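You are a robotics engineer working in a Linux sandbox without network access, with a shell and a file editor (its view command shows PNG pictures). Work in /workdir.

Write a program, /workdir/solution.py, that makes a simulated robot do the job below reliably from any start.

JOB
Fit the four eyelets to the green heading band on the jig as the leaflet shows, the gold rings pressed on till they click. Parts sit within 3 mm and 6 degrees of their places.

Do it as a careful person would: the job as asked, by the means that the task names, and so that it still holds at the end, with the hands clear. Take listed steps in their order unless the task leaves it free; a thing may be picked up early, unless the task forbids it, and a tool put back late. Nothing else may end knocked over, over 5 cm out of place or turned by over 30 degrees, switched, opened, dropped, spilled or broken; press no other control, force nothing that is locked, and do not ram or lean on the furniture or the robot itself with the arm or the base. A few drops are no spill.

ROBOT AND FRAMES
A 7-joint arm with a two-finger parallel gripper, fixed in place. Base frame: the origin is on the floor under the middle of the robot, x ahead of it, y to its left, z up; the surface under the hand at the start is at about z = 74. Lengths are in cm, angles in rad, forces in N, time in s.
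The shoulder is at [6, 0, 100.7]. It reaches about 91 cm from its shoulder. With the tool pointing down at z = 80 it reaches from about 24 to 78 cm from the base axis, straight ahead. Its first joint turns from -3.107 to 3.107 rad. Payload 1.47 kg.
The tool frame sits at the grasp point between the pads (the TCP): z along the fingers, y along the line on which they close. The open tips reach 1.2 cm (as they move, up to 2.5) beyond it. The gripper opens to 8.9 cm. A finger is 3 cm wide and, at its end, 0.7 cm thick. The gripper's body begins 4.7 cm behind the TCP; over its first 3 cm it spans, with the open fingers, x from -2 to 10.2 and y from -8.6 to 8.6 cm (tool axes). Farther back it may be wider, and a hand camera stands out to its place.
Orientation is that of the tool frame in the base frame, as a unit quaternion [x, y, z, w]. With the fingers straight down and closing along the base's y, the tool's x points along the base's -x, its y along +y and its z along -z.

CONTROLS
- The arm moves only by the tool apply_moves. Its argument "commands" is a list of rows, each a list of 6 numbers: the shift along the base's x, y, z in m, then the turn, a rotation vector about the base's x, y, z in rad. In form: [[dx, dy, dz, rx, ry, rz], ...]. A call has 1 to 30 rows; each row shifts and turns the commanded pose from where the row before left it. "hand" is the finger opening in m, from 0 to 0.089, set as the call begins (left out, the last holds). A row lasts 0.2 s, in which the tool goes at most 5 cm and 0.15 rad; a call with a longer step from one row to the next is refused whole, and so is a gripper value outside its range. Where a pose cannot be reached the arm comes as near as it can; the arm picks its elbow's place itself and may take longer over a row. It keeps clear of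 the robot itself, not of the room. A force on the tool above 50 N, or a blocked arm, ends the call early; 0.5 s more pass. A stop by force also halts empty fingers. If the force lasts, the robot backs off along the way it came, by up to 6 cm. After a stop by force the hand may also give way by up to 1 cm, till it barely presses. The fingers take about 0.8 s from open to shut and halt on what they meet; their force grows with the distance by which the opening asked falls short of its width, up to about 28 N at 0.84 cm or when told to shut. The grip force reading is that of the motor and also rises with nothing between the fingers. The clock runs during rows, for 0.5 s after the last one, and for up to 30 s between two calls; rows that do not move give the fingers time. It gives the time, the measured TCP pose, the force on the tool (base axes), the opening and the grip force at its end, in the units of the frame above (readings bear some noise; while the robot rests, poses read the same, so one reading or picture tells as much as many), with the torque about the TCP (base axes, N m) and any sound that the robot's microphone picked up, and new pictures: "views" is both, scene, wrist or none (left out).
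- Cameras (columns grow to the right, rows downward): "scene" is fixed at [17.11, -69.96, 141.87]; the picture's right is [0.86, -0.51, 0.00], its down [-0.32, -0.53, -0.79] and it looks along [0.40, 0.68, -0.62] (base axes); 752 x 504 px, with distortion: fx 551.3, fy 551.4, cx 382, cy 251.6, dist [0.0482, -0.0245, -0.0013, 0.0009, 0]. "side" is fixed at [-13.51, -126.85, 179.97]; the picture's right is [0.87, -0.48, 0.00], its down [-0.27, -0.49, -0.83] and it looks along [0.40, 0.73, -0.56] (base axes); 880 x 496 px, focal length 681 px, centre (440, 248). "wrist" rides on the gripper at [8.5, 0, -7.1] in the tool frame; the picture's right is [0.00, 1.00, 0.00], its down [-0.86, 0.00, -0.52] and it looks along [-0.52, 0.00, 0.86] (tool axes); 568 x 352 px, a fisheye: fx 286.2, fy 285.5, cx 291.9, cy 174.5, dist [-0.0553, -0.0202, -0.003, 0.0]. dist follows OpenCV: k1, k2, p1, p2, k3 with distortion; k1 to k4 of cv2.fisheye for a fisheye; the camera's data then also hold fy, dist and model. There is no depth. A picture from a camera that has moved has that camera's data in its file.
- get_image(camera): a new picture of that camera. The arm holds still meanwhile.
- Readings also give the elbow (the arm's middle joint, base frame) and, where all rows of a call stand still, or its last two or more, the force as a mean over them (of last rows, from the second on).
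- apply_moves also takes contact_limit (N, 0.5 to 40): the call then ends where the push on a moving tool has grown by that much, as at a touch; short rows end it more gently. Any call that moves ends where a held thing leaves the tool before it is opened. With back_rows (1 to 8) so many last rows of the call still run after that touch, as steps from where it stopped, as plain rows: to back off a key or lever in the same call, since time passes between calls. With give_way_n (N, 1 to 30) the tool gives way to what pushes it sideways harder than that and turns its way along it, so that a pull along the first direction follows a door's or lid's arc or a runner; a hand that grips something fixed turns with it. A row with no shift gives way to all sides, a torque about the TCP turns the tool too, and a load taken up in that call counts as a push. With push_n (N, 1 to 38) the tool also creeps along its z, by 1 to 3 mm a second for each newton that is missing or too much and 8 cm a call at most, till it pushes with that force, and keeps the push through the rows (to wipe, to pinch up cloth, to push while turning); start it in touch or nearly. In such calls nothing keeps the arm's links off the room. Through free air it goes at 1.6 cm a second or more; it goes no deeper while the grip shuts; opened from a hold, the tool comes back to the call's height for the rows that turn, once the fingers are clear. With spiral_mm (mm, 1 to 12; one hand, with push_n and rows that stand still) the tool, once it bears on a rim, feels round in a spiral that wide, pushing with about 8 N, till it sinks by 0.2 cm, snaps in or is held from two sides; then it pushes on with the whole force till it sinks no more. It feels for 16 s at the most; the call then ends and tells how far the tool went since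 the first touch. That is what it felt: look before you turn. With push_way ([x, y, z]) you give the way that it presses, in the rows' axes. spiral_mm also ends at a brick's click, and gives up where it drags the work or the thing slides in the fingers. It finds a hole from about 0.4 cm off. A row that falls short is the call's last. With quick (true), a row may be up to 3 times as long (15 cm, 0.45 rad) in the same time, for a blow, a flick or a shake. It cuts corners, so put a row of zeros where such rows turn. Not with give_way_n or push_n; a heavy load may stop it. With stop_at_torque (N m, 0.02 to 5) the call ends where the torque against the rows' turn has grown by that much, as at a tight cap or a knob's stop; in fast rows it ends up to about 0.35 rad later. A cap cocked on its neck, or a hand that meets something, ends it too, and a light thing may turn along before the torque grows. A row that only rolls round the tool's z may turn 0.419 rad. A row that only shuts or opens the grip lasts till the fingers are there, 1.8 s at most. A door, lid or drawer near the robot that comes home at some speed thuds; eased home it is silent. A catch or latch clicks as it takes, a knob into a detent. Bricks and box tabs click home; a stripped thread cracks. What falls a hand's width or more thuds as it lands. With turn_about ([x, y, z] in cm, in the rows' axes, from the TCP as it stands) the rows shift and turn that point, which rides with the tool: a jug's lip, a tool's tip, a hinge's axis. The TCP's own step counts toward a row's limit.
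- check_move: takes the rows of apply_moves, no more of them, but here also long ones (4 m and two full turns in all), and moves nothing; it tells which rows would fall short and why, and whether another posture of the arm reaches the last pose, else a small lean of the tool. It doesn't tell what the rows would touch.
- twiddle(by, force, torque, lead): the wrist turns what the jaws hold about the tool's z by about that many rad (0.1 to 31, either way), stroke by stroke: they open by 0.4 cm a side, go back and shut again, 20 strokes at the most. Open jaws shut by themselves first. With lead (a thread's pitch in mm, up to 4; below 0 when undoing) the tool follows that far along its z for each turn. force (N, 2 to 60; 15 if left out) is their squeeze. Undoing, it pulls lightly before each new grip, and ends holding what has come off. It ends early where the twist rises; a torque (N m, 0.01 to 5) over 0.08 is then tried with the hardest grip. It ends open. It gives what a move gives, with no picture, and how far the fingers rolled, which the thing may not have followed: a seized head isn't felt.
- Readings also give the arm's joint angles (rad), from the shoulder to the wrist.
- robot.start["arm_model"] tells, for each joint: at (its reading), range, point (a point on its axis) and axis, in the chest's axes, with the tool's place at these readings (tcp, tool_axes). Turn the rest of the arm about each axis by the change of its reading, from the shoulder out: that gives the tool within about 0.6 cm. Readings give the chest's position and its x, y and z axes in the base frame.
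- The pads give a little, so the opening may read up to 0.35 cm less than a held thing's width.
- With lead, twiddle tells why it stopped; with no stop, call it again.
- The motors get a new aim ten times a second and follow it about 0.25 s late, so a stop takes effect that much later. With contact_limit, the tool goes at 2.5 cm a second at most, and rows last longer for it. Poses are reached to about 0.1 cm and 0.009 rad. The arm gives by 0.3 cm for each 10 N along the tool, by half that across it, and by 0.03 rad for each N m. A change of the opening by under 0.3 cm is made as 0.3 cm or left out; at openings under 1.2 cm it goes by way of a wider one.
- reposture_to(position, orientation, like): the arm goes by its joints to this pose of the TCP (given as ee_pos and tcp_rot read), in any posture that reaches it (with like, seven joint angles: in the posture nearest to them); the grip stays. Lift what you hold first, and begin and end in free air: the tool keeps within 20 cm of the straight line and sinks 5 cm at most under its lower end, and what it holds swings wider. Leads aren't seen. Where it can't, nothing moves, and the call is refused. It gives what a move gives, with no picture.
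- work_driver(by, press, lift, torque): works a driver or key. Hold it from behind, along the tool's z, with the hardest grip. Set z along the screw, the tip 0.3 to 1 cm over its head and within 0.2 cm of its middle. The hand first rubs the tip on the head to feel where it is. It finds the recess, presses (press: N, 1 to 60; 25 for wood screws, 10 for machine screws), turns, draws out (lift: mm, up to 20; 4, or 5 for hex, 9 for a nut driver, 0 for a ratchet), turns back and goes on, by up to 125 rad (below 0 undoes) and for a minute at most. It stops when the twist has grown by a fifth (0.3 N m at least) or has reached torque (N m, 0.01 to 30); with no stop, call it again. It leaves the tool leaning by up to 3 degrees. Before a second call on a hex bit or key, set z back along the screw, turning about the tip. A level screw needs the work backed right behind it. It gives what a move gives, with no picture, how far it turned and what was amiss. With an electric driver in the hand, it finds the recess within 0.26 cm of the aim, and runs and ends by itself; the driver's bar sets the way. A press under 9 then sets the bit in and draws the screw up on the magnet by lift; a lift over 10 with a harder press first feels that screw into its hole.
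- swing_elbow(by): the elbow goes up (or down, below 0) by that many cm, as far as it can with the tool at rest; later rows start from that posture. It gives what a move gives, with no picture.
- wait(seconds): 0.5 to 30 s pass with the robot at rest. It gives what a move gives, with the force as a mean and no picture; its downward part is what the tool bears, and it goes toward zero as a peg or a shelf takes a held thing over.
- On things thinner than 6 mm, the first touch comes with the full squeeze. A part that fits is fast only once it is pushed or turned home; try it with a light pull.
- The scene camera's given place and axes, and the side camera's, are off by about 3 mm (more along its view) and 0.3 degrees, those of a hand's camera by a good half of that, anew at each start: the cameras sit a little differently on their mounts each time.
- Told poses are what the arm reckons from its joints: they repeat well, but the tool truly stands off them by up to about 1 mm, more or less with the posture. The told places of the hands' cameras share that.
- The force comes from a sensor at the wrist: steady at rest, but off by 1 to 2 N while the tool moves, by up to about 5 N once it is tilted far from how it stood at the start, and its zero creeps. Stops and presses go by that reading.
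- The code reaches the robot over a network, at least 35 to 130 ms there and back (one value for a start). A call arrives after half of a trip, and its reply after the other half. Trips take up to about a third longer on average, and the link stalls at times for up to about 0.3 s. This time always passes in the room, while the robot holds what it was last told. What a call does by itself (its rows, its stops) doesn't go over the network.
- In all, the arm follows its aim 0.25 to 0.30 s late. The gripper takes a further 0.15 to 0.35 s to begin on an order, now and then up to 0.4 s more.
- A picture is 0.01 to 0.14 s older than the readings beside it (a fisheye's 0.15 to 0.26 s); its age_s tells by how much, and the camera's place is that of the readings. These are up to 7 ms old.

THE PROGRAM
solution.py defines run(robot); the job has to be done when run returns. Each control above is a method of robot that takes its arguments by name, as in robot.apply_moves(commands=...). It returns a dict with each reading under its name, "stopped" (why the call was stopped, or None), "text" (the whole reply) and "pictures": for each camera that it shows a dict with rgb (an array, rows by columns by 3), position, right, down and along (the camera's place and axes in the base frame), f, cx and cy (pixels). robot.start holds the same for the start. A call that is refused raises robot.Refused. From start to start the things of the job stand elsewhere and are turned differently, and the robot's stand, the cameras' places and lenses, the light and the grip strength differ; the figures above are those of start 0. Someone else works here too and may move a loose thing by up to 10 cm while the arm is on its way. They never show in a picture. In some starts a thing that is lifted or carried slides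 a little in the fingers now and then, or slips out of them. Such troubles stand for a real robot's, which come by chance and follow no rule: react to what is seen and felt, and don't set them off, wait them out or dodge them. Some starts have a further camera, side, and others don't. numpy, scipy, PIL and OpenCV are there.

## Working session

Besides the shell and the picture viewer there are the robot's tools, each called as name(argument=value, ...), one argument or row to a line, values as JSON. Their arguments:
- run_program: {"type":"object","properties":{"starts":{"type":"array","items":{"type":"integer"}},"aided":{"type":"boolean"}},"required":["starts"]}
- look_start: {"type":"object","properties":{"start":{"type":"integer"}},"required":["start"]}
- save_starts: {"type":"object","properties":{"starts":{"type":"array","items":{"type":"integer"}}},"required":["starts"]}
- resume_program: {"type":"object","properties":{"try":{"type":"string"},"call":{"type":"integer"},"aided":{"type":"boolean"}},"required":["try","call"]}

Start 0 reads:
time_s: 0.0
ee_pos: [47.16, 25.03, 101.59]
tcp_rot: [0.0, 1.0, 0.0, 0.0]
wrist_force: [0.0, 0.0, 0.0]
ft_torque: [0.0, 0.0, 0.0]
grip_width: 8.88
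grip_force: 0.1
joint angles: [0.48, 0.014, 0.068, 1.883, -0.002, 1.244, -2.594]
elbow: [10.8, 2.92, 129.89]
chest position: [-0.0, 0.01, 100.71]
chest axes: [[1.0, 0.0, 0.0], [0.0, 1.0, 0.0], [0.0, 0.0, 1.0]]
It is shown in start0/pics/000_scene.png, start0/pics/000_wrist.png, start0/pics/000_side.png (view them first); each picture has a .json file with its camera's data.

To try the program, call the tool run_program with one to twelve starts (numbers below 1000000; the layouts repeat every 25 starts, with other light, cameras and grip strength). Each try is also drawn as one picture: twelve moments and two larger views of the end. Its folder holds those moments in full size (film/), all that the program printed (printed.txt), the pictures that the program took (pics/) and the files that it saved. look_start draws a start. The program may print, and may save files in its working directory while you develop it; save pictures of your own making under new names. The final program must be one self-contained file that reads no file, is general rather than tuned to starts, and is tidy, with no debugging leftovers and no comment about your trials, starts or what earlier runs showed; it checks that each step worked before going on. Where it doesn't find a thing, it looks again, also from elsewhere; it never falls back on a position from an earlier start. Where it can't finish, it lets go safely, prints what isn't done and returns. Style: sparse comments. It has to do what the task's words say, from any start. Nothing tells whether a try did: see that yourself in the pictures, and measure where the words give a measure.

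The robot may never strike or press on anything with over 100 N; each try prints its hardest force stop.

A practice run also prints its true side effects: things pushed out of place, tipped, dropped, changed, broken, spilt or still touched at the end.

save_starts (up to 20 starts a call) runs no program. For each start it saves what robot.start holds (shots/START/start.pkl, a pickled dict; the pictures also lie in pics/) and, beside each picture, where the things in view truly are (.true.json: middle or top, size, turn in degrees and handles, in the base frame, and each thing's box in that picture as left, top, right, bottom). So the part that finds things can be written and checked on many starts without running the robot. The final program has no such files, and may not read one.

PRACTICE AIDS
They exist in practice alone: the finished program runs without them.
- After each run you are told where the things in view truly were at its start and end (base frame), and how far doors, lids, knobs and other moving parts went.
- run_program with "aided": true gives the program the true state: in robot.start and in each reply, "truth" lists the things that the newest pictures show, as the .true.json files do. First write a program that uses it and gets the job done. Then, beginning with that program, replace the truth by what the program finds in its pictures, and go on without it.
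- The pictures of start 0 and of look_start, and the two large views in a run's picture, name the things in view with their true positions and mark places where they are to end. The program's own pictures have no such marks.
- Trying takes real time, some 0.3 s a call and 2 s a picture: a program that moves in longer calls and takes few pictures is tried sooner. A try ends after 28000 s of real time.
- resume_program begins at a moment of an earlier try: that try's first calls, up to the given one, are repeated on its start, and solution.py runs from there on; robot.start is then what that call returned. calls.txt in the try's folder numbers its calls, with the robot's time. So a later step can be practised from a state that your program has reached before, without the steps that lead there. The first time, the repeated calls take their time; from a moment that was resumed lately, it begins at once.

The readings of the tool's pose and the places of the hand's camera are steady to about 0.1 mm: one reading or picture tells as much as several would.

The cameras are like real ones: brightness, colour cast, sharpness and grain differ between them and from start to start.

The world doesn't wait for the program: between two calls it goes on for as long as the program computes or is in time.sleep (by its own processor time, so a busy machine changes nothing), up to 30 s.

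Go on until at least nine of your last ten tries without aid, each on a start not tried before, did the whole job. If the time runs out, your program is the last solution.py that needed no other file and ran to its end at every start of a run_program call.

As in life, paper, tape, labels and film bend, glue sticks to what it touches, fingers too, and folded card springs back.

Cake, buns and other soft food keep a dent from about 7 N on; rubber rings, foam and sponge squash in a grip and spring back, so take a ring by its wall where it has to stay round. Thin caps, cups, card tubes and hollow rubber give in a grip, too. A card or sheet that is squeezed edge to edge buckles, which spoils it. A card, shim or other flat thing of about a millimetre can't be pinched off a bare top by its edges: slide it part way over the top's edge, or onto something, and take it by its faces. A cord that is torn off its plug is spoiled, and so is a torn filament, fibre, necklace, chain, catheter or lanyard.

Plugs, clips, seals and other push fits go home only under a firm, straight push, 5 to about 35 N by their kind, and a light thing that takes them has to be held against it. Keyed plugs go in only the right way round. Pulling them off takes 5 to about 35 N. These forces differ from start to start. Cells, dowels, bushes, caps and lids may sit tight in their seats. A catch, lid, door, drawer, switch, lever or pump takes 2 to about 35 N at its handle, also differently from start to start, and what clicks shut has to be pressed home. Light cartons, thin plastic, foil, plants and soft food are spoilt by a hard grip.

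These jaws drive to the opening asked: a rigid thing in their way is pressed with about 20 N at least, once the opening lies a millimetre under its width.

```bash
cd /workdir; ls -laR . | head -50; for f in start0/pics/*.json; do echo $f; cat $f; echo; done; nproc; python3 -V
```

```text
.:
total 16
drwxr-xr-x  4 agent agent 4096 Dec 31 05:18 .
drwxr-xr-x 22 root  root  4096 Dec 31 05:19 ..
drwxr-xr-x  2 agent agent 4096 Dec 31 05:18 pics
drwxr-xr-x  3 agent agent 4096 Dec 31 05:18 start0

./pics:
total 8
drwxr-xr-x 2 agent agent 4096 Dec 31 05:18 .
drwxr-xr-x 4 agent agent 4096 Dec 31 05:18 ..

./start0:
total 12
drwxr-xr-x 3 agent agent 4096 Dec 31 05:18 .
drwxr-xr-x 4 agent agent 4096 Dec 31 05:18 ..
drwxr-xr-x 2 agent agent 4096 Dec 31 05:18 pics

./start0/pics:
total 1416
drwxr-xr-x 2 agent agent   4096 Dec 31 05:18 .
drwxr-xr-x 3 agent agent   4096 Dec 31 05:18 ..
-rw-r--r-- 1 agent agent    274 Jan  1  1970 000_scene.json
-rw-r--r-- 1 agent agent 499473 Jan  1  1970 000_scene.png
-rw-r--r-- 1 agent agent    198 Jan  1  1970 000_side.json
-rw-r--r-- 1 agent agent 631767 Jan  1  1970 000_side.png
-rw-r--r-- 1 agent agent    266 Jan  1  1970 000_wrist.json
-rw-r--r-- 1 agent agent 293018 Jan  1  1970 000_wrist.png
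start0/pics/000_scene.json
{"position": [17.11, -69.96, 141.87], "right": [0.8582, -0.5133, 0.0], "down": [-0.316, -0.5284, -0.788], "along": [0.4045, 0.6763, -0.6156], "f": 551.3, "cx": 382.0, "cy": 251.6, "fy": 551.4, "dist": [0.0482, -0.0245, -0.0013, 0.0009, 0], "model": "radial", "age_s": 0.044}
start0/pics/000_side.json
{"position": [-13.51, -126.85, 179.97], "right": [0.8747, -0.4847, 0.0], "down": [-0.2695, -0.4864, -0.8311], "along": [0.4028, 0.727, -0.5561], "f": 681.4, "cx": 440.0, "cy": 248.0, "age_s": 0.018}
start0/pics/000_wrist.json
{"position": [38.62, 25.02, 108.57], "right": [0.0008, 1.0, 0.0007], "down": [0.8556, -0.001, 0.5177], "along": [0.5177, 0.0001, -0.8556], "f": 286.2, "cx": 291.9, "cy": 174.5, "fy": 285.5, "dist": [-0.0553, -0.0202, -0.003, 0.0], "model": "fisheye", "age_s": 0.222}
2
Python 3.13.15
```

View /workdir/start0/pics/000_scene.png

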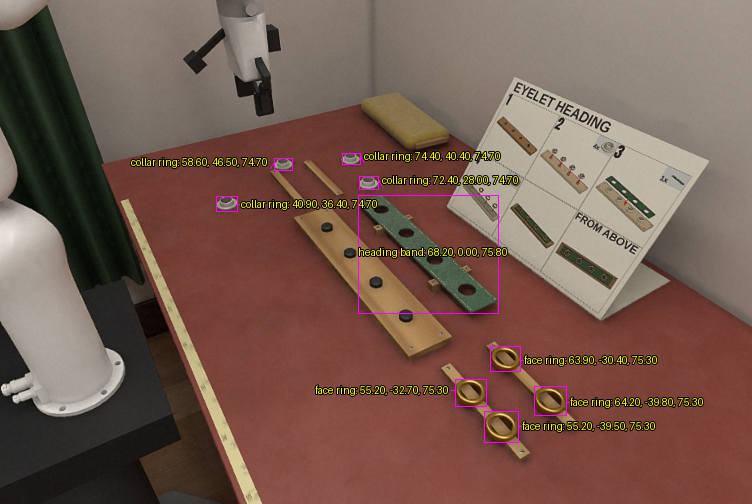

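View /workdir/start0/pics/000_wrist.png

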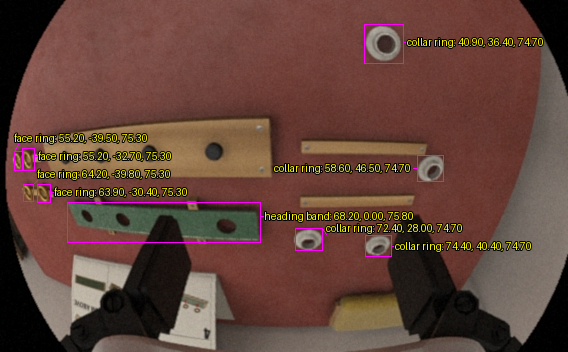

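View /workdir/start0/pics/000_side.png

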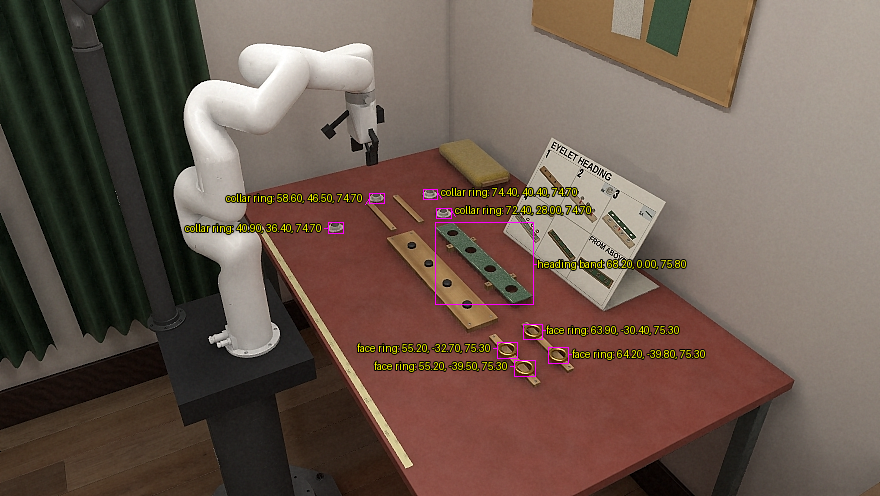

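save_starts(
  starts=[0,1,2,3,4,5,6,7,8,9,10,11],
)

```text
shots/0: start.pkl, pics/000_scene.true.json, pics/000_wrist.true.json, pics/000_side.true.json
shots/1: start.pkl, pics/000_scene.true.json, pics/000_wrist.true.json, pics/000_side.true.json
shots/2: start.pkl, pics/000_scene.true.json, pics/000_wrist.true.json, pics/000_side.true.json
shots/3: start.pkl, pics/000_scene.true.json, pics/000_wrist.true.json, pics/000_side.true.json
shots/4: start.pkl, pics/000_scene.true.json, pics/000_wrist.true.json, pics/000_side.true.json
shots/5: start.pkl, pics/000_scene.true.json, pics/000_wrist.true.json, pics/000_side.true.json
shots/6: start.pkl, pics/000_scene.true.json, pics/000_wrist.true.json, pics/000_side.true.json
shots/7: start.pkl, pics/000_scene.true.json, pics/000_wrist.true.json, pics/000_side.true.json
shots/8: start.pkl, pics/000_scene.true.json, pics/000_wrist.true.json, pics/000_side.true.json
shots/9: start.pkl, pics/000_scene.true.json, pics/000_wrist.true.json, pics/000_side.true.json
shots/10: start.pkl, pics/000_scene.true.json, pics/000_wrist.true.json, pics/000_side.true.json
shots/11: start.pkl, pics/000_scene.true.json, pics/000_wrist.true.json, pics/000_side.true.json
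```

```bash
cd /workdir; ls -R shots/0; cat shots/0/pics/000_scene.true.json; python3 -c "
import pickle
d=pickle.load(open('shots/0/start.pkl','rb'))
for k,v in d.items():
    if k=='pictures':
        for c,p in v.items(): print(c,{a:(b if a!='rgb' else b.shape) for a,b in p.items()})
    else: print(k,v)
"
```

```text
shots/0:
pics
start.pkl

shots/0/pics:
000_scene.json
000_scene.png
000_scene.true.json
000_side.json
000_side.png
000_side.true.json
000_wrist.json
000_wrist.png
000_wrist.true.json
{"time_s": 0.0, "things": [{"name": "collar ring", "centre": [72.4, 28.0, 74.7], "size": [4.5, 4.5, 1.4], "yaw": -176.0, "tilt": 0, "foot_top_z": [74.0, 75.4], "box": [359, 176, 378, 189]}, {"name": "collar ring", "centre": [40.9, 36.4, 74.7], "size": [4.5, 4.5, 1.4], "yaw": 6.0, "tilt": 0, "foot_top_z": [74.0, 75.4], "box": [216, 196, 237, 211]}, {"name": "collar ring", "centre": [58.6, 46.5, 74.7], "size": [4.5, 4.5, 1.4], "yaw": 36.0, "tilt": 0, "foot_top_z": [74.0, 75.4], "box": [274, 158, 292, 170]}, {"name": "collar ring", "centre": [74.4, 40.4, 74.7], "size": [4.5, 4.5, 1.4], "yaw": 58.0, "tilt": 0, "foot_top_z": [74.0, 75.4], "box": [342, 153, 360, 164]}, {"name": "heading band", "centre": [68.2, 0.0, 75.8], "size": [40.0, 6.0, 0.4], "yaw": -90.0, "tilt": 0, "foot_top_z": [75.6, 75.9], "box": [358, 195, 498, 313]}, {"name": "face ring", "centre": [55.2, -32.7, 75.3], "size": [4.5, 4.5, 0.8], "yaw": -80.0, "tilt": 0, "foot_top_z": [74.9, 75.7], "box": [455, 379, 486, 406]}, {"name": "face ring", "centre": [55.2, -39.5, 75.3], "size": [4.5, 4.5, 0.8], "yaw": -90.0, "tilt": 0, "foot_top_z": [74.9, 75.7], "box": [484, 411, 518, 442]}, {"name": "face ring", "centre": [63.9, -30.4, 75.3], "size": [4.5, 4.5, 0.8], "yaw": -94.0, "tilt": 0, "foot_top_z": [74.9, 75.7], "box":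 [490, 346, 520, 371]}, {"name": "face ring", "centre": [64.2, -39.8, 75.3], "size": [4.5, 4.5, 0.8], "yaw": -90.0, "tilt": 0, "foot_top_z": [74.9, 75.7], "box": [534, 386, 566, 415]}]}stopped None
text time_s: 0.0
ee_pos: [47.16, 25.03, 101.59]
tcp_rot: [0.0, 1.0, 0.0, 0.0]
wrist_force: [0.0, 0.0, 0.0]
ft_torque: [0.0, 0.0, 0.0]
grip_width: 8.88
grip_force: 0.1
joint angles: [0.48, 0.014, 0.068, 1.883, -0.002, 1.244, -2.594]
elbow: [10.8, 2.92, 129.89]
chest position: [-0.0, 0.01, 100.71]
chest axes: [[1.0, 0.0, 0.0], [0.0, 1.0, 0.0], [0.0, 0.0, 1.0]]
time_s 0.0
ee_pos [47.16, 25.03, 101.59]
tcp_rot [0.0, 1.0, 0.0, 0.0]
wrist_force [0.0, 0.0, 0.0]
ft_torque [0.0, 0.0, 0.0]
grip_width 8.88
grip_force 0.1
joint angles [0.48, 0.014, 0.068, 1.883, -0.002, 1.244, -2.594]
elbow [10.8, 2.92, 129.89]
chest position [-0.0, 0.01, 100.71]
chest axes [[1.0, 0.0, 0.0], [0.0, 1.0, 0.0], [0.0, 0.0, 1.0]]
scene {'position': array([ 17.11, -69.96, 141.87]), 'right': array([ 0.8582, -0.5133,  0.    ]), 'down': array([-0.316 , -0.5284, -0.788 ]), 'along': array([ 0.4045,  0.6763, -0.6156]), 'f': 551.3, 'cx': 382.0, 'cy': 251.6, 'fy': 551.4, 'dist': array([ 0.0482, -0.0245, -0.0013,  0.0009,  0.    ]), 'model': 'radial', 'age_s': 0.044, 'rgb': (504, 752, 3)}
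wrist {'position': array([ 38.62,  25.02, 108.57]), 'right': array([8.e-04, 1.e+00, 7.e-04]), 'down': array([ 0.8556, -0.001 ,  0.5177]), 'along': array([ 5.177e-01,  1.000e-04, -8.556e-01]), 'f': 286.2, 'cx': 291.9, 'cy': 174.5, 'fy': 285.5, 'dist': array([-0.0553, -0.0202, -0.003 ,  0.    ]), 'model': 'fisheye', 'age_s': 0.222, 'rgb': (352, 568, 3)}
side {'position': array([ -13.51, -126.85,  179.97]), 'right': array([ 0.8747, -0.4847,  0.    ]), 'down': array([-0.2695, -0.4864, -0.8311]), 'along': array([ 0.4028,  0.727 , -0.5561]), 'f': 681.4, 'cx': 440.0, 'cy': 248.0, 'age_s': 0.018, 'rgb': (496, 880, 3)}
arm_model {'at': [0.47927, 0.01379, 0.06754, 1.88408, -0.0014, 1.24372, -2.59391], 'range': [[-3.05433, 3.05433], [-2.02458, 2.05949], [-3.05433, 3.05433], [-0.05236, 3.15905], [-3.05433, 3.05433], [-1.65806, 3.10669], [-3.05433, 3.05433]], 'point': [[6.0, 0.0, 0.0], [6.0, 0.0, 0.0], [6.36, 0.19, 29.3], [10.84, 2.92, 29.22], [40.67, 21.08, 25.56], [40.67, 21.08, 25.56], [47.17, 25.03, 15.86]], 'axis': [[0.0, 0.0, 1.0], [-0.4611, 0.8873, 0.0], [0.0123, 0.0064, 0.9999], [-0.52, 0.8542, 0.0009], [0.8087, 0.4927, -0.3213], [-0.5204, 0.8539, -0.0003], [0.0002, -0.0002, -1.0]], 'slides': [False, False, False, False, False, False, False], 'tcp': [47.17, 25.03, 0.88], 'tool_axes': [[-1.0, 0.0005, -0.0002], [0.0005, 1.0, -0.0002], [0.0002, -0.0002, -1.0]]}
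```

save_starts(
  starts=[12,13,14],
)

```text
shots/12: start.pkl, pics/000_scene.true.json, pics/000_wrist.true.json, pics/000_side.true.json
shots/13: start.pkl, pics/000_scene.true.json, pics/000_wrist.true.json, pics/000_side.true.json
shots/14: start.pkl, pics/000_scene.true.json, pics/000_wrist.true.json, pics/000_side.true.json
```

```bash
cd /workdir; mkdir -p tmp; python3 -c "
from PIL import Image
im=Image.open('shots/0/pics/000_scene.png').crop((435,65,725,330)).resize((1450,1325),Image.LANCZOS); im.save('tmp/leaf.png')
W=Image.new('RGB',(752*3,504*3))
for i in range(9):
    a=Image.open(f'shots/{i+1}/pics/000_scene.png'); print(a.size)
    W.paste(a,(752*(i%3),504*(i//3)))
W.save('tmp/m.png')
"
python3 -c "
import json,pickle
for i in range(15):
    d=pickle.load(open(f'/workdir/shots/{i}/start.pkl','rb'))
    print(i,d['ee_pos'],d['tcp_rot'],d['chest position'],list(d['pictures']),d['pictures']['scene']['position'])
    for t in json.load(open(f'/workdir/shots/{i}/pics/000_scene.true.json'))['things']:
        print('    ',t['name'],t['centre'],t['size'],t['yaw'],t['tilt'],t['foot_top_z'])
"
```

```text
(752, 504)
(752, 504)
(752, 504)
(752, 504)
(752, 504)
(752, 504)
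(752, 504)
(752, 504)
(752, 504)
0 [47.16, 25.03, 101.59] [0.0, 1.0, 0.0, 0.0] [-0.0, 0.01, 100.71] ['scene', 'wrist', 'side'] [ 17.11 -69.96 141.87]
     collar ring [72.4, 28.0, 74.7] [4.5, 4.5, 1.4] -176.0 0 [74.0, 75.4]
     collar ring [40.9, 36.4, 74.7] [4.5, 4.5, 1.4] 6.0 0 [74.0, 75.4]
     collar ring [58.6, 46.5, 74.7] [4.5, 4.5, 1.4] 36.0 0 [74.0, 75.4]
     collar ring [74.4, 40.4, 74.7] [4.5, 4.5, 1.4] 58.0 0 [74.0, 75.4]
     heading band [68.2, 0.0, 75.8] [40.0, 6.0, 0.4] -90.0 0 [75.6, 75.9]
     face ring [55.2, -32.7, 75.3] [4.5, 4.5, 0.8] -80.0 0 [74.9, 75.7]
     face ring [55.2, -39.5, 75.3] [4.5, 4.5, 0.8] -90.0 0 [74.9, 75.7]
     face ring [63.9, -30.4, 75.3] [4.5, 4.5, 0.8] -94.0 0 [74.9, 75.7]
     face ring [64.2, -39.8, 75.3] [4.5, 4.5, 0.8] -90.0 0 [74.9, 75.7]
1 [37.92, -9.93, 107.2] [0.0, 1.0, -0.001, 0.0] [-0.0, -0.01, 100.7] ['scene', 'wrist', 'side'] [ 22.35  55.8  156.98]
     collar ring [45.9, 19.7, 74.7] [4.5, 4.5, 1.4] -178.0 0 [74.0, 75.4]
     collar ring [63.8, 18.6, 75.6] [4.5, 4.5, 1.4] 99.0 0 [74.9, 76.3]
     collar ring [68.9, 35.4, 74.7] [4.5, 4.5, 1.4] -123.0 0 [74.0, 75.4]
     collar ring [88.6, 16.6, 74.7] [4.5, 4.5, 1.4] 77.0 0 [74.0, 75.4]
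     heading band [68.2, -10.0, 75.8] [40.0, 6.0, 0.4] -90.0 0 [75.6, 75.9]
     face ring [55.2, -41.5, 75.3] [4.5, 4.5, 0.8] -90.0 0 [74.9, 75.7]
     face ring [54.5, -50.7, 75.3] [4.5, 4.5, 0.8] -91.0 0 [74.9, 75.7]
     face ring [64.3, -40.8, 75.3] [4.5, 4.5, 0.8] -94.0 0 [74.9, 75.7]
     face ring [64.2, -49.8, 75.3] [4.5, 4.5, 0.8] -96.0 0 [74.9, 75.7]
2 [44.76, 7.58, 102.55] [0.002, 1.0, 0.0, 0.002] [0.0, -0.0, 100.7] ['scene', 'wrist', 'side'] [  17.64 -115.16  160.51]
     collar ring [81.5, 30.9, 74.7] [4.5, 4.5, 1.4] -49.0 0 [74.0, 75.4]
     collar ring [73.5, 26.4, 74.7] [4.5, 4.5, 1.4] 96.0 0 [74.0, 75.4]
     collar ring [40.2, 27.6, 74.7] [4.5, 4.5, 1.4] -92.0 0 [74.0, 75.4]
     collar ring [41.4, 6.7, 74.7] [4.5, 4.5, 1.4] -39.0 0 [74.0, 75.4]
     heading band [68.2, 0.0, 75.8] [40.0, 6.0, 0.4] -90.0 0 [75.6, 75.9]
     face ring [55.1, -32.8, 75.3] [4.5, 4.5, 0.8] -91.0 0 [74.9, 75.7]
     face ring [55.2, -39.5, 75.3] [4.5, 4.5, 0.8] -90.0 0 [74.9, 75.7]
     face ring [64.1, -31.5, 75.3] [4.5, 4.5, 0.8] -87.0 0 [74.9, 75.7]
     face ring [65.1, -38.8, 75.3] [4.5, 4.5, 0.8] -90.0 0 [74.9, 75.7]
3 [38.92, 16.66, 106.68] [0.0, 1.0, -0.001, 0.001] [0.01, 0.02, 100.7] ['scene', 'wrist', 'side'] [ 14.49 -88.41 146.77]
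     collar ring [37.4, 8.1, 74.7] [4.5, 4.5, 1.4] 81.0 0 [74.0, 75.4]
     collar ring [72.9, 32.1, 74.7] [4.5, 4.5, 1.4] 45.0 0 [74.0, 75.4]
     collar ring [65.5, 21.7, 75.5] [4.5, 4.5, 1.4] -141.0 23 [73.6, 77.4]
     collar ring [54.5, 29.8, 75.6] [4.5, 4.5, 1.4] -141.0 0 [74.9, 76.3]
     heading band [68.2, -10.0, 75.8] [40.0, 6.0, 0.4] -90.0 0 [75.6, 75.9]
     face ring [54.9, -41.9, 75.3] [4.5, 4.5, 0.8] -84.0 0 [74.9, 75.7]
     face ring [55.2, -49.5, 75.3] [4.5, 4.5, 0.8] -90.0 0 [74.9, 75.7]
     face ring [64.3, -40.6, 75.3] [4.5, 4.5, 0.8] -90.0 0 [74.9, 75.7]
     face ring [63.8, -47.9, 75.3] [4.5, 4.5, 0.8] -91.0 0 [74.9, 75.7]
4 [40.82, 34.47, 102.41] [0.0, 1.0, 0.001, 0.001] [-0.0, -0.0, 100.69] ['scene', 'wrist', 'side'] [  7.06 -66.18 143.56]
     collar ring [61.6, 49.1, 74.7] [4.5, 4.5, 1.4] 48.0 0 [74.0, 75.4]
     collar ring [45.8, 32.8, 74.7] [4.5, 4.5, 1.4] 20.0 0 [74.0, 75.4]
     collar ring [45.5, 15.1, 74.7] [4.5, 4.5, 1.4] -50.0 0 [74.0, 75.4]
     collar ring [80.4, 37.6, 74.7] [4.5, 4.5, 1.4] -55.0 0 [74.0, 75.4]
     heading band [68.2, 0.0, 75.8] [40.0, 6.0, 0.4] -90.0 0 [75.6, 75.9]
     face ring [55.2, -31.5, 75.3] [4.5, 4.5, 0.8] -90.0 0 [74.9, 75.7]
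     face ring [54.7, -38.7, 75.3] [4.5, 4.5, 0.8] -92.0 0 [74.9, 75.7]
     face ring [64.2, -31.8, 75.3] [4.5, 4.5, 0.8] -90.0 0 [74.9, 75.7]
     face ring [64.2, -39.8, 75.3] [4.5, 4.5, 0.8] -90.0 0 [74.9, 75.7]
5 [33.99, -32.71, 107.52] [0.001, 1.0, 0.001, -0.001] [0.01, -0.0, 100.7] ['scene', 'wrist', 'side'] [ 13.08  35.57 163.73]
     collar ring [56.9, 29.2, 75.4] [4.5, 4.5, 1.4] -148.0 19 [73.7, 77.0]
     collar ring [44.2, -0.8, 74.7] [4.5, 4.5, 1.4] 74.0 0 [74.0, 75.4]
     collar ring [47.4, 32.7, 74.7] [4.5, 4.5, 1.4] 73.0 0 [74.0, 75.4]
     collar ring [76.8, 19.5, 74.7] [4.5, 4.5, 1.4] -144.0 0 [74.0, 75.4]
     heading band [68.2, 0.0, 75.8] [40.0, 6.0, 0.4] -90.0 0 [75.6, 75.9]
     face ring [54.6, -30.3, 75.3] [4.5, 4.5, 0.8] -91.0 0 [74.9, 75.7]
     face ring [55.7, -39.8, 75.3] [4.5, 4.5, 0.8] -93.0 0 [74.9, 75.7]
     face ring [64.2, -31.8, 75.3] [4.5, 4.5, 0.8] -90.0 0 [74.9, 75.7]
     face ring [64.5, -40.1, 75.3] [4.5, 4.5, 0.8] -90.0 0 [74.9, 75.7]
6 [46.07, -4.7, 103.12] [-0.002, 1.0, 0.0, 0.0] [-0.01, 0.01, 100.7] ['scene', 'wrist', 'side'] [ 36.98 -74.75 151.74]
     collar ring [47.6, 25.6, 74.7] [4.5, 4.5, 1.4] 60.0 0 [74.0, 75.4]
     collar ring [44.2, 35.8, 74.7] [4.5, 4.5, 1.4] 81.0 0 [74.0, 75.4]
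     collar ring [70.3, 26.4, 74.7] [4.5, 4.5, 1.4] -40.0 0 [74.0, 75.4]
     collar ring [72.2, 35.1, 74.7] [4.5, 4.5, 1.4] -129.0 0 [74.0, 75.4]
     heading band [68.2, 0.0, 75.8] [40.0, 6.0, 0.4] -90.0 0 [75.6, 75.9]
     face ring [55.2, -32.3, 75.3] [4.5, 4.5, 0.8] -84.0 0 [74.9, 75.7]
     face ring [55.2, -39.5, 75.3] [4.5, 4.5, 0.8] -90.0 0 [74.9, 75.7]
     face ring [63.9, -31.9, 75.3] [4.5, 4.5, 0.8] -99.0 0 [74.9, 75.7]
     face ring [64.0, -39.6, 75.3] [4.5, 4.5, 0.8] -96.0 0 [74.9, 75.7]
7 [46.27, 2.49, 98.66] [-0.001, 1.0, 0.0, 0.0] [0.01, -0.01, 100.67] ['scene', 'wrist', 'side'] [ 47.83  64.51 171.12]
     collar ring [77.3, 29.8, 74.7] [4.5, 4.5, 1.4] -167.0 0 [74.0, 75.4]
     collar ring [42.6, 24.1, 74.7] [4.5, 4.5, 1.4] 157.0 0 [74.0, 75.4]
     collar ring [35.5, 37.6, 74.7] [4.5, 4.5, 1.4] -109.0 0 [74.0, 75.4]
     collar ring [62.9, 31.2, 75.5] [4.5, 4.5, 1.4] 20.0 24 [73.7, 77.3]
     heading band [68.2, 0.0, 75.8] [40.0, 6.0, 0.4] -90.0 0 [75.6, 75.9]
     face ring [54.6, -30.6, 75.3] [4.5, 4.5, 0.8] -93.0 0 [74.9, 75.7]
     face ring [55.2, -39.5, 75.3] [4.5, 4.5, 0.8] -90.0 0 [74.9, 75.7]
     face ring [63.9, -31.4, 75.3] [4.5, 4.5, 0.8] -80.0 0 [74.9, 75.7]
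     face ring [64.0, -38.0, 75.3] [4.5, 4.5, 0.8] -89.0 0 [74.9, 75.7]
     eyelet leaflet [88.0, -0.9, 87.3] [42.0, 19.3, 26.5] -105.0 0 [74.0, 100.5]
8 [32.95, 31.08, 101.47] [0.001, 1.0, 0.0, 0.0] [0.01, -0.0, 100.7] ['scene', 'wrist', 'side'] [ 23.29 -59.95 152.12]
     collar ring [53.9, 37.5, 75.4] [4.5, 4.5, 1.4] 149.0 20 [73.6, 77.1]
     collar ring [56.4, 52.0, 75.5] [4.5, 4.5, 1.4] 127.0 25 [73.5, 77.5]
     collar ring [72.7, 35.0, 74.7] [4.5, 4.5, 1.4] 78.0 0 [74.0, 75.4]
     collar ring [59.9, 62.1, 74.7] [4.5, 4.5, 1.4] 33.0 0 [74.0, 75.4]
     heading band [68.2, 10.0, 75.8] [40.0, 6.0, 0.4] -90.0 0 [75.6, 75.9]
     face ring [55.2, -21.5, 75.3] [4.5, 4.5, 0.8] -90.0 0 [74.9, 75.7]
     face ring [55.1, -30.1, 75.3] [4.5, 4.5, 0.8] -96.0 0 [74.9, 75.7]
     face ring [64.3, -20.4, 75.3] [4.5, 4.5, 0.8] -96.0 0 [74.9, 75.7]
     face ring [63.8, -30.6, 75.3] [4.5, 4.5, 0.8] -89.0 0 [74.9, 75.7]
9 [42.06, 32.93, 103.88] [0.0, 1.0, 0.0, 0.0] [-0.01, -0.0, 100.72] ['scene', 'wrist', 'side'] [ 13.78 -67.03 199.56]
     collar ring [75.2, 34.4, 74.7] [4.5, 4.5, 1.4] 36.0 0 [74.0, 75.4]
     collar ring [77.2, 25.8, 74.7] [4.5, 4.5, 1.4] 97.0 0 [74.0, 75.4]
     collar ring [47.9, 2.4, 74.7] [4.5, 4.5, 1.4] 162.0 0 [74.0, 75.4]
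     collar ring [56.3, 25.4, 75.2] [4.5, 4.5, 1.4] 15.0 15 [73.8, 76.6]
     heading band [68.2, 0.0, 75.8] [40.0, 6.0, 0.4] -90.0 0 [75.6, 75.9]
     face ring [55.1, -33.0, 75.3] [4.5, 4.5, 0.8] -93.0 0 [74.9, 75.7]
     face ring [55.2, -39.5, 75.3] [4.5, 4.5, 0.8] -90.0 0 [74.9, 75.7]
     face ring [64.5, -33.2, 75.3] [4.5, 4.5, 0.8] -94.0 0 [74.9, 75.7]
     face ring [64.2, -39.8, 75.3] [4.5, 4.5, 0.8] -90.0 0 [74.9, 75.7]
10 [43.28, 15.03, 102.47] [0.0, 1.0, -0.001, -0.001] [0.01, 0.01, 100.7] ['scene', 'wrist', 'side'] [ 24.12 -75.16 144.51]
     collar ring [49.3, 47.1, 74.7] [4.5, 4.5, 1.4] -132.0 0 [74.0, 75.4]
     collar ring [72.1, 26.4, 74.7] [4.5, 4.5, 1.4] 37.0 0 [74.0, 75.4]
     collar ring [76.6, 37.6, 74.7] [4.5, 4.5, 1.4] -144.0 0 [74.0, 75.4]
     collar ring [81.8, 16.8, 74.7] [4.5, 4.5, 1.4] -54.0 0 [74.0, 75.4]
     heading band [68.2, 0.0, 75.8] [40.0, 6.0, 0.4] -90.0 0 [75.6, 75.9]
     face ring [55.5, -33.1, 75.3] [4.5, 4.5, 0.8] -96.0 0 [74.9, 75.7]
     face ring [55.2, -39.5, 75.3] [4.5, 4.5, 0.8] -90.0 0 [74.9, 75.7]
     face ring [64.2, -33.1, 75.3] [4.5, 4.5, 0.8] -85.0 0 [74.9, 75.7]
     face ring [64.2, -39.8, 75.3] [4.5, 4.5, 0.8] -90.0 0 [74.9, 75.7]
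11 [38.71, -20.62, 107.05] [0.0, 1.0, 0.0, 0.0] [0.0, -0.02, 100.69] ['scene', 'wrist', 'side'] [  2.43  51.76 166.25]
     collar ring [72.7, 41.5, 74.7] [4.5, 4.5, 1.4] 170.0 0 [74.0, 75.4]
     collar ring [57.6, 45.1, 75.2] [4.5, 4.5, 1.4] -31.0 15 [73.7, 76.7]
     collar ring [35.0, 11.8, 74.7] [4.5, 4.5, 1.4] 5.0 0 [74.0, 75.4]
     collar ring [71.0, 26.7, 74.7] [4.5, 4.5, 1.4] -175.0 0 [74.0, 75.4]
     heading band [68.2, 0.0, 75.8] [40.0, 6.0, 0.4] -90.0 0 [75.6, 75.9]
     face ring [55.5, -31.6, 75.3] [4.5, 4.5, 0.8] -91.0 0 [74.9, 75.7]
     face ring [55.0, -39.6, 75.3] [4.5, 4.5, 0.8] -98.0 0 [74.9, 75.7]
     face ring [64.3, -32.8, 75.3] [4.5, 4.5, 0.8] -84.0 0 [74.9, 75.7]
     face ring [64.2, -40.7, 75.3] [4.5, 4.5, 0.8] -98.0 0 [74.9, 75.7]
12 [39.66, 12.16, 107.26] [0.001, 1.0, -0.001, -0.001] [-0.0, 0.0, 100.69] ['scene', 'wrist', 'side'] [  4.73 -65.57 139.18]
     collar ring [55.4, 24.8, 74.7] [4.5, 4.5, 1.4] -102.0 0 [74.0, 75.4]
     collar ring [48.0, 39.6, 74.7] [4.5, 4.5, 1.4] 159.0 0 [74.0, 75.4]
     collar ring [47.0, 24.1, 74.7] [4.5, 4.5, 1.4] -167.0 0 [74.0, 75.4]
     collar ring [67.4, 48.1, 74.7] [4.5, 4.5, 1.4] -169.0 0 [74.0, 75.4]
     heading band [73.2, 0.0, 75.8] [40.0, 6.0, 0.4] -90.0 0 [75.6, 75.9]
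     face ring [60.5, -32.2, 75.3] [4.5, 4.5, 0.8] -87.0 0 [74.9, 75.7]
     face ring [60.2, -39.5, 75.3] [4.5, 4.5, 0.8] -90.0 0 [74.9, 75.7]
     face ring [69.7, -30.9, 75.3] [4.5, 4.5, 0.8] -92.0 0 [74.9, 75.7]
     face ring [69.9, -39.4, 75.3] [4.5, 4.5, 0.8] -92.0 0 [74.9, 75.7]
13 [36.41, 14.32, 105.22] [0.0, 1.0, -0.001, -0.001] [0.0, 0.01, 100.7] ['scene', 'wrist', 'side'] [ 22.04 -72.29 144.48]
     collar ring [46.3, 34.1, 74.7] [4.5, 4.5, 1.4] 29.0 0 [74.0, 75.4]
     collar ring [64.2, 41.6, 75.6] [4.5, 4.5, 1.4] -158.0 0 [74.9, 76.3]
     collar ring [76.3, 36.6, 74.7] [4.5, 4.5, 1.4] -108.0 0 [74.0, 75.4]
     collar ring [81.5, 17.7, 74.7] [4.5, 4.5, 1.4] 128.0 0 [74.0, 75.4]
     heading band [68.2, 0.0, 75.8] [40.0, 6.0, 0.4] -90.0 0 [75.6, 75.9]
     face ring [55.8, -33.2, 75.3] [4.5, 4.5, 0.8] -92.0 0 [74.9, 75.7]
     face ring [55.4, -40.2, 75.3] [4.5, 4.5, 0.8] -93.0 0 [74.9, 75.7]
     face ring [64.4, -31.0, 75.3] [4.5, 4.5, 0.8] -93.0 0 [74.9, 75.7]
     face ring [64.3, -40.0, 75.3] [4.5, 4.5, 0.8] -86.0 0 [74.9, 75.7]
14 [45.08, -10.71, 105.43] [-0.001, 1.0, 0.0, 0.0] [0.02, -0.01, 100.71] ['scene', 'wrist', 'side'] [ -6.46  63.73 152.23]
     collar ring [60.4, 53.4, 74.7] [4.5, 4.5, 1.4] -160.0 0 [74.0, 75.4]
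     collar ring [70.9, 31.8, 74.7] [4.5, 4.5, 1.4] 163.0 0 [74.0, 75.4]
     collar ring [42.1, 40.0, 74.7] [4.5, 4.5, 1.4] -67.0 0 [74.0, 75.4]
     collar ring [54.4, 38.7, 75.6] [4.5, 4.5, 1.4] 96.0 0 [74.9, 76.3]
     heading band [68.2, 5.0, 75.8] [40.0, 6.0, 0.4] -90.0 0 [75.6, 75.9]
     face ring [55.1, -26.1, 75.3] [4.5, 4.5, 0.8] -91.0 0 [74.9, 75.7]
     face ring [56.0, -34.8, 75.3] [4.5, 4.5, 0.8] -92.0 0 [74.9, 75.7]
     face ring [64.3, -27.7, 75.3] [4.5, 4.5, 0.8] -89.0 0 [74.9, 75.7]
     face ring [64.0, -34.4, 75.3] [4.5, 4.5, 0.8] -85.0 0 [74.9, 75.7]
```

View /workdir/tmp/leaf.png

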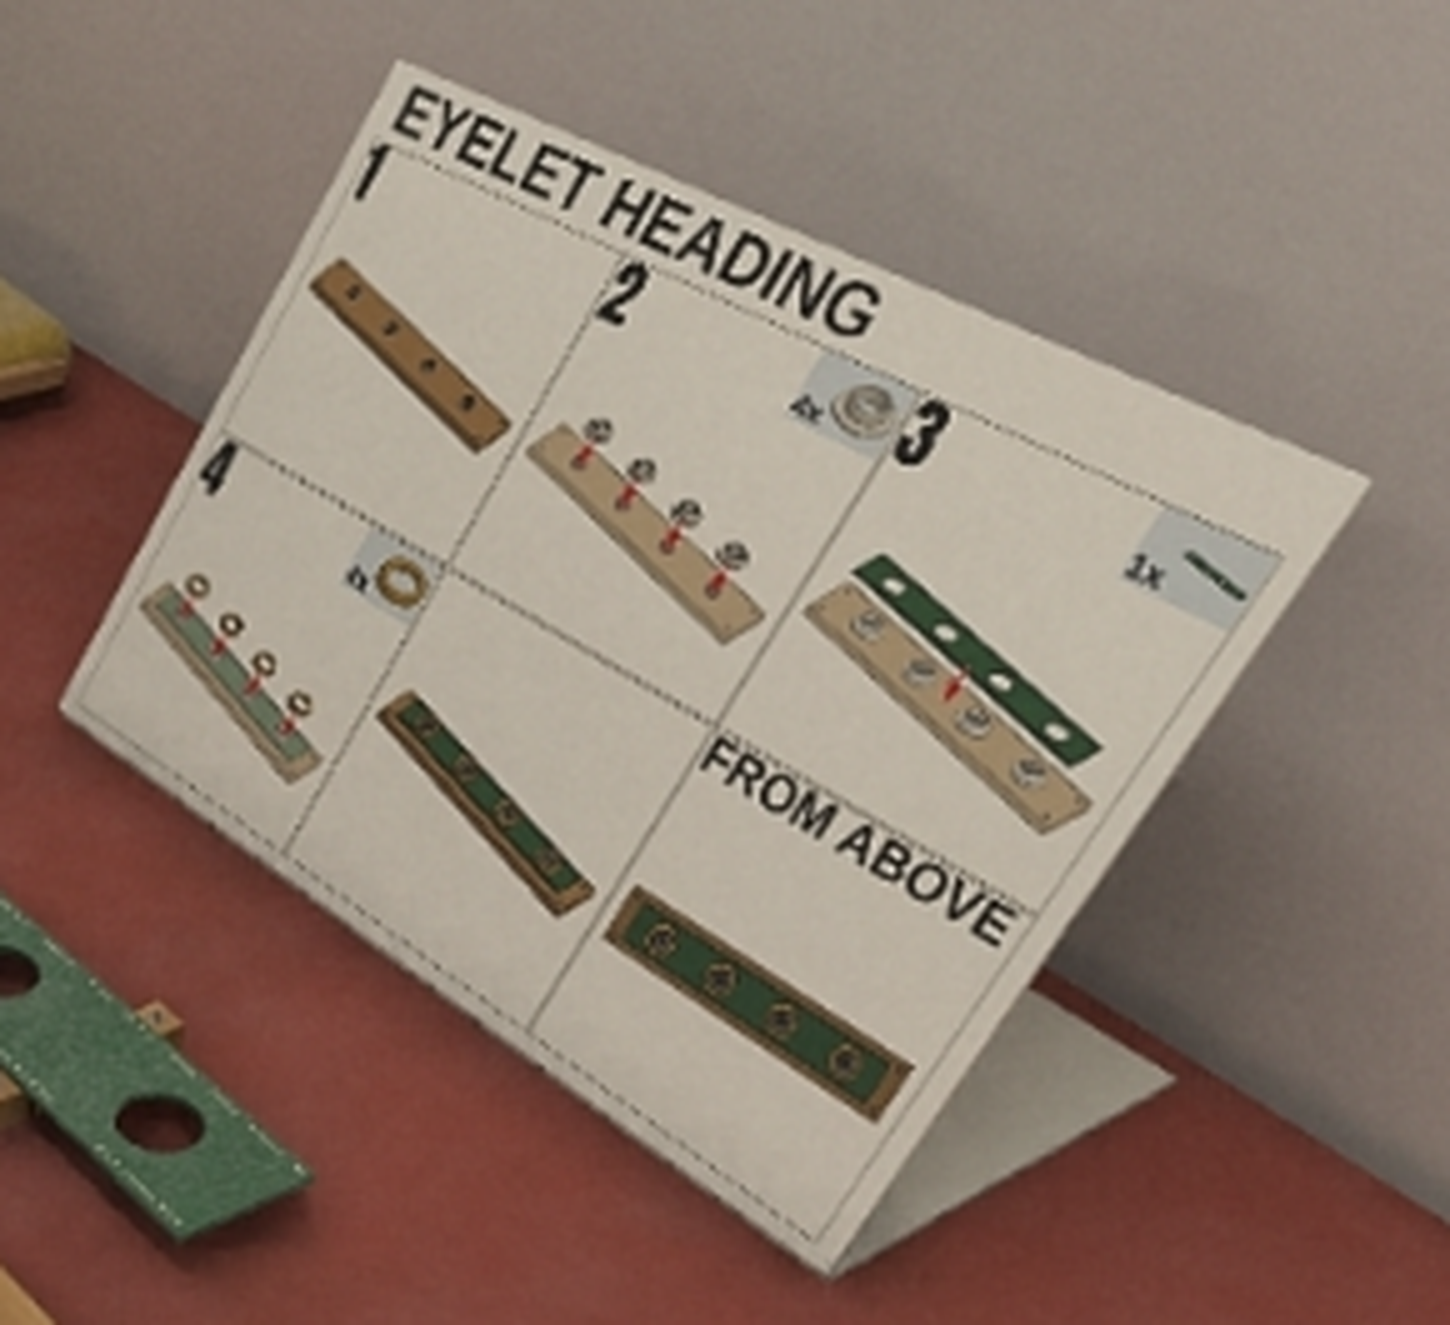

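View /workdir/tmp/m.png

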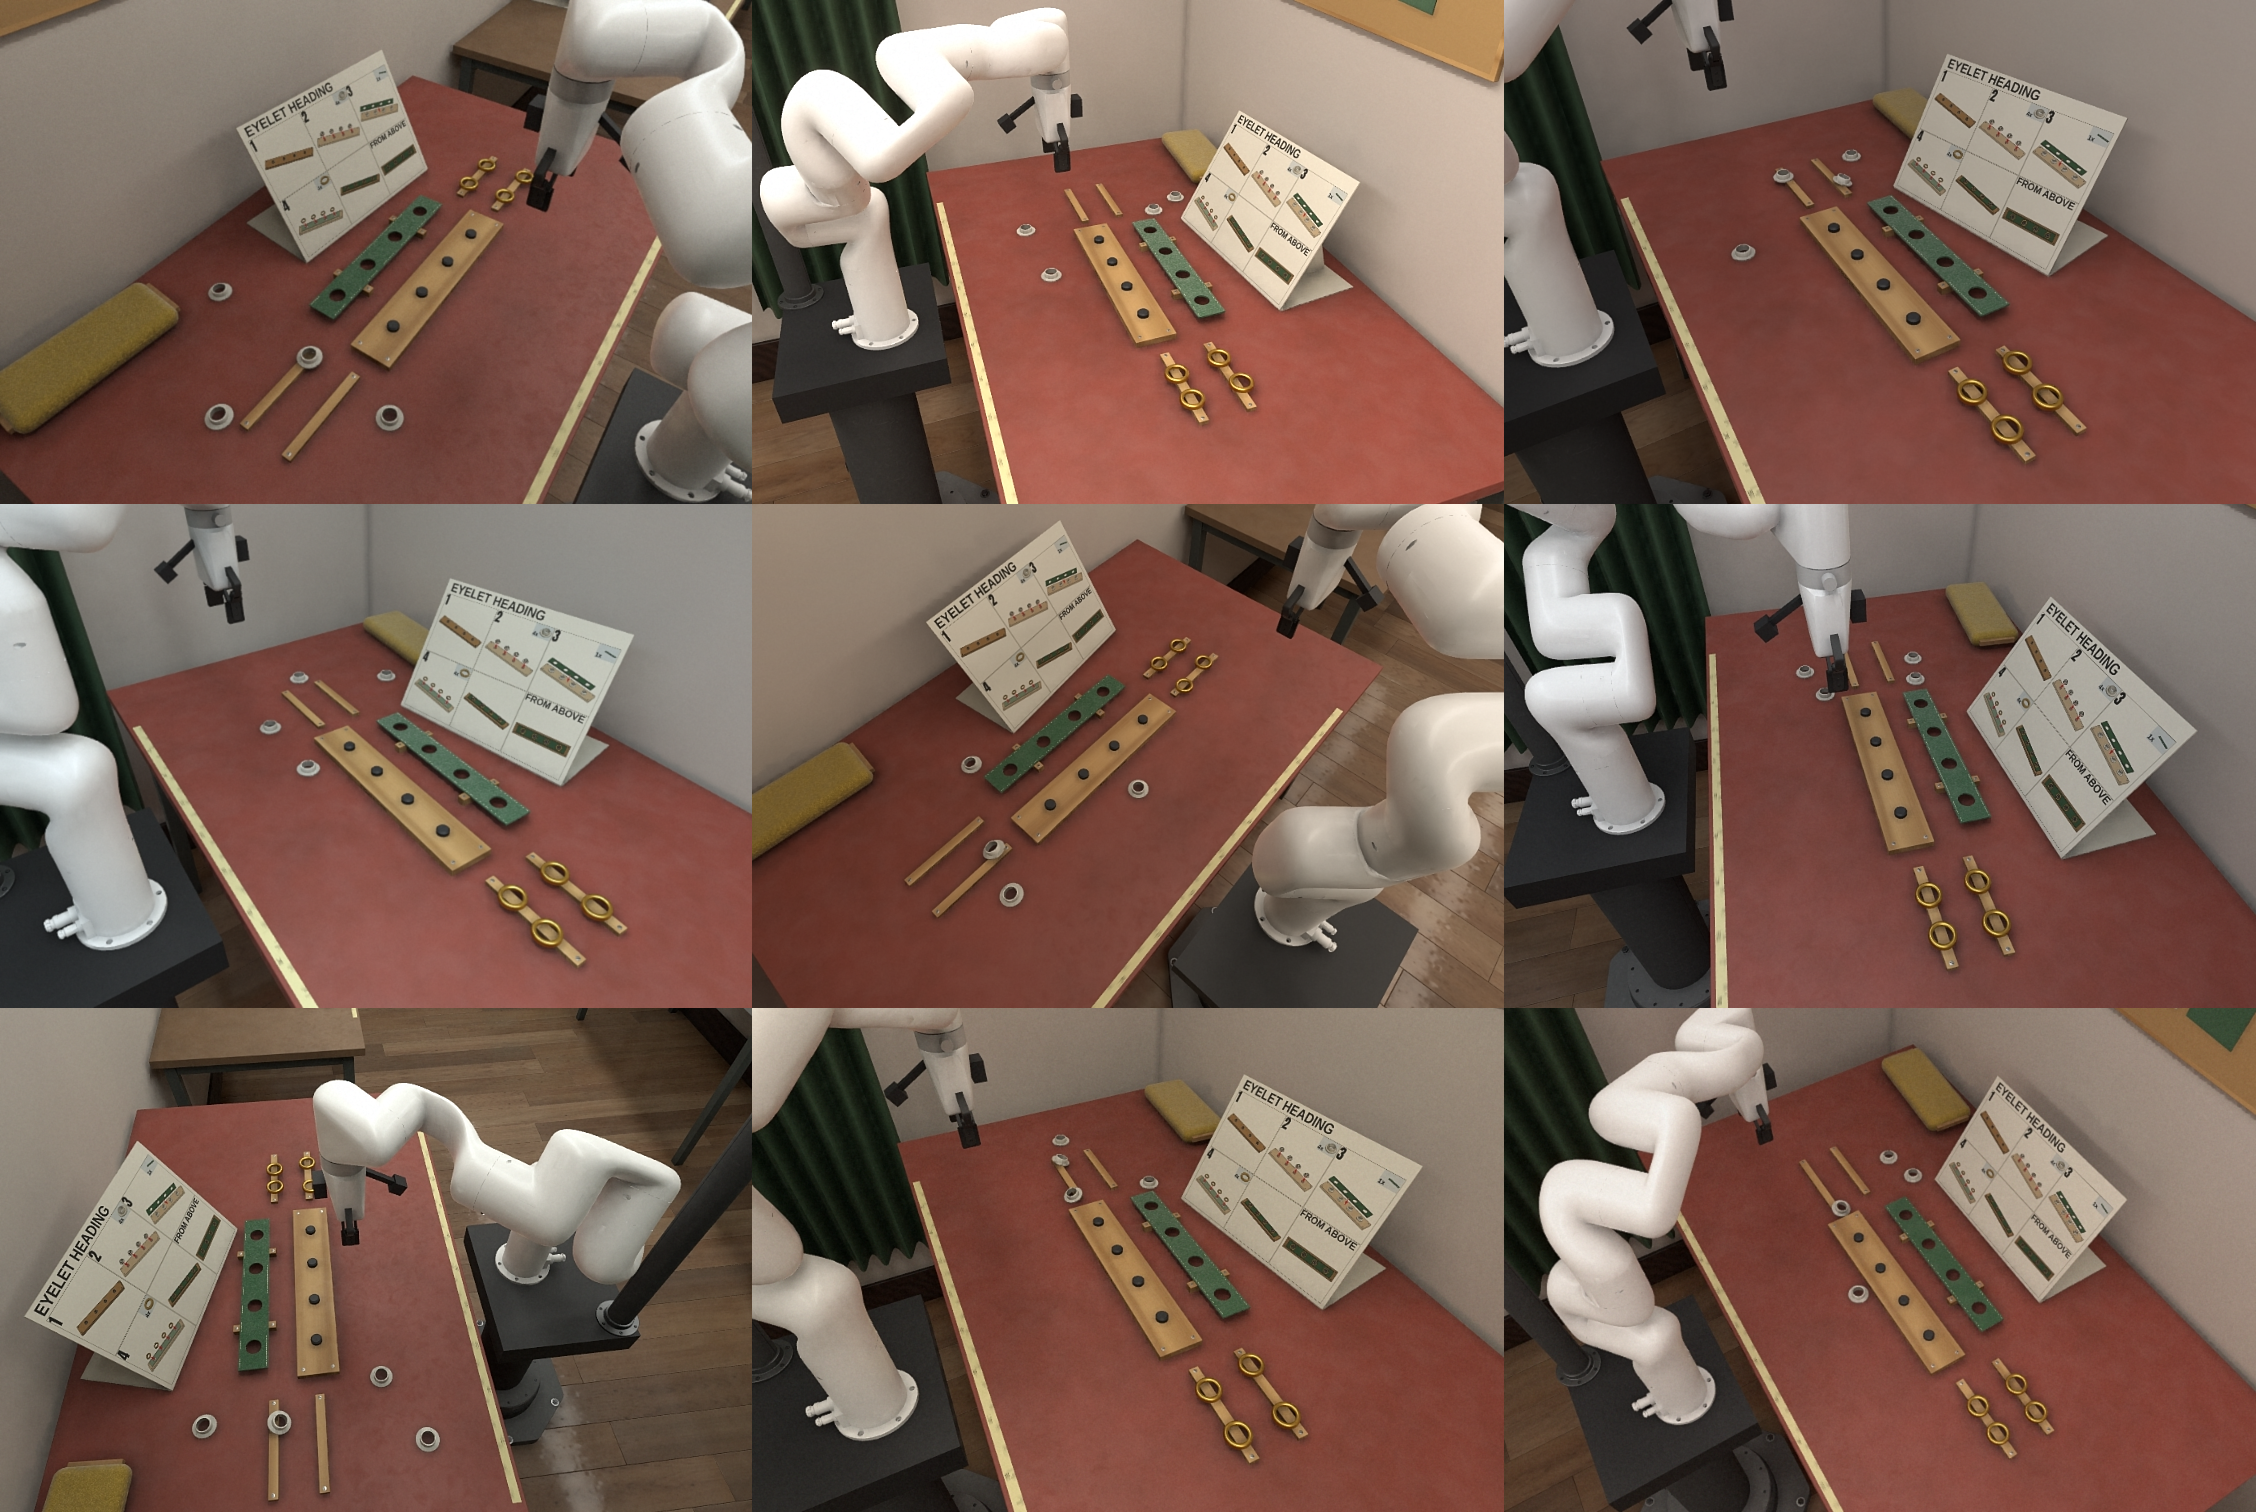

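```bash
cd /workdir; cat > base.py <<'EOF'
import numpy as np, cv2
from scipy.spatial.transform import Rotation as Rot
DOWN = np.diag([-1., 1., -1.])
def Rz(a): return Rot.from_rotvec([0,0,a]).as_matrix()
def Ry(a): return Rot.from_rotvec([0,a,0]).as_matrix()
class Arm:
    def __init__(s, robot):
        s.r = robot; s.last = robot.start
        s.p = np.array(s.last['ee_pos'], float); s.R = Rot.from_quat(s.last['tcp_rot']).as_matrix()
    def pos(s): return np.array(s.last['ee_pos'], float)
    def rot(s): return Rot.from_quat(s.last['tcp_rot']).as_matrix()
    def call(s, rows, **k):
        s.last = s.r.apply_moves(commands=[[float(v) for v in r] for r in rows], **k)
        return s.last
    def go(s, p, R=None, step=4.0, **k):
        R = s.rot() if R is None else R
        d = np.array(p, float) - s.pos(); w = Rot.from_matrix(R @ s.rot().T).as_rotvec()
        n = max(1, int(np.ceil(max(np.linalg.norm(d)/step, np.linalg.norm(w)/0.14))))
        row = list(d/n/100) + list(w/n)
        while n > 30:
            s.call([row]*30); n -= 30
        return s.call([row]*n, **k)
    def hand(s, w, **k):
        return s.call([[0]*6], hand=w/100, **k)
    def show(s, tag=''):
        l = s.last
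        print(tag, l['time_s'], l['ee_pos'], l['tcp_rot'], l['wrist_force'], l['grip_width'], l['grip_force'], l['stopped'])
EOF
cat base.py > solution.py; cat >> solution.py <<'EOF'
def run(robot):
    a = Arm(robot)
    print(robot.start.get('truth'))
    a.go([40.9,36.4,84], DOWN, views='wrist'); print(a.last['text']); print(a.last.keys())
    a.go([40.9,36.4,78], DOWN, views='wrist'); a.show()
    a.go([40.9,36.4,86], DOWN)
    a.go([55,15,86], DOWN, views='wrist'); a.show()
    a.go([55,15,80], DOWN, views='wrist'); a.show()
    a.go([55,0,92], DOWN, views='wrist'); a.show()
    a.go([68,0,92], DOWN, views='wrist'); a.show()
    a.go([68,5,81], DOWN, views='wrist'); a.show()
    a.go([66,0,90], Rz(-0.2)@Ry(-0.7)@DOWN, views='wrist'); a.show()
    a.go([55.2,-32.7,86], DOWN, views='wrist'); a.show()
    a.go([55.2,-32.7,78.5], DOWN, views='wrist'); a.show()
    a.go([55.2,-32.7,84], DOWN)
    a.go([47,-32.7,79], Ry(-0.5)@DOWN, views='wrist'); a.show()
    a.go([42,-10,80], DOWN); a.show()
    for w in (8.9,7,6,4.5,3,1.5,0):
        a.hand(w, views='wrist'); a.show('hand')
        a.go([42,-10,77.5], DOWN)
        a.go([42,-10,74.5], DOWN, step=0.12, contact_limit=3); a.show(f'touch {w}')
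        if w==3: print(a.last['text'])
        a.go([42,-10,79], DOWN)
    for xy in ((55,0),(55.2,-36)):
        a.go([*a.pos()[:2],82], DOWN)
        a.go([*xy,82], DOWN)
        a.go([*xy,79.5], DOWN)
        a.go([*xy,76.5], DOWN, step=0.12, contact_limit=3, views='both'); a.show(f'touch {xy}')
    a.go([50,-20,90], DOWN)
EOF
```

```text
(no output)
```

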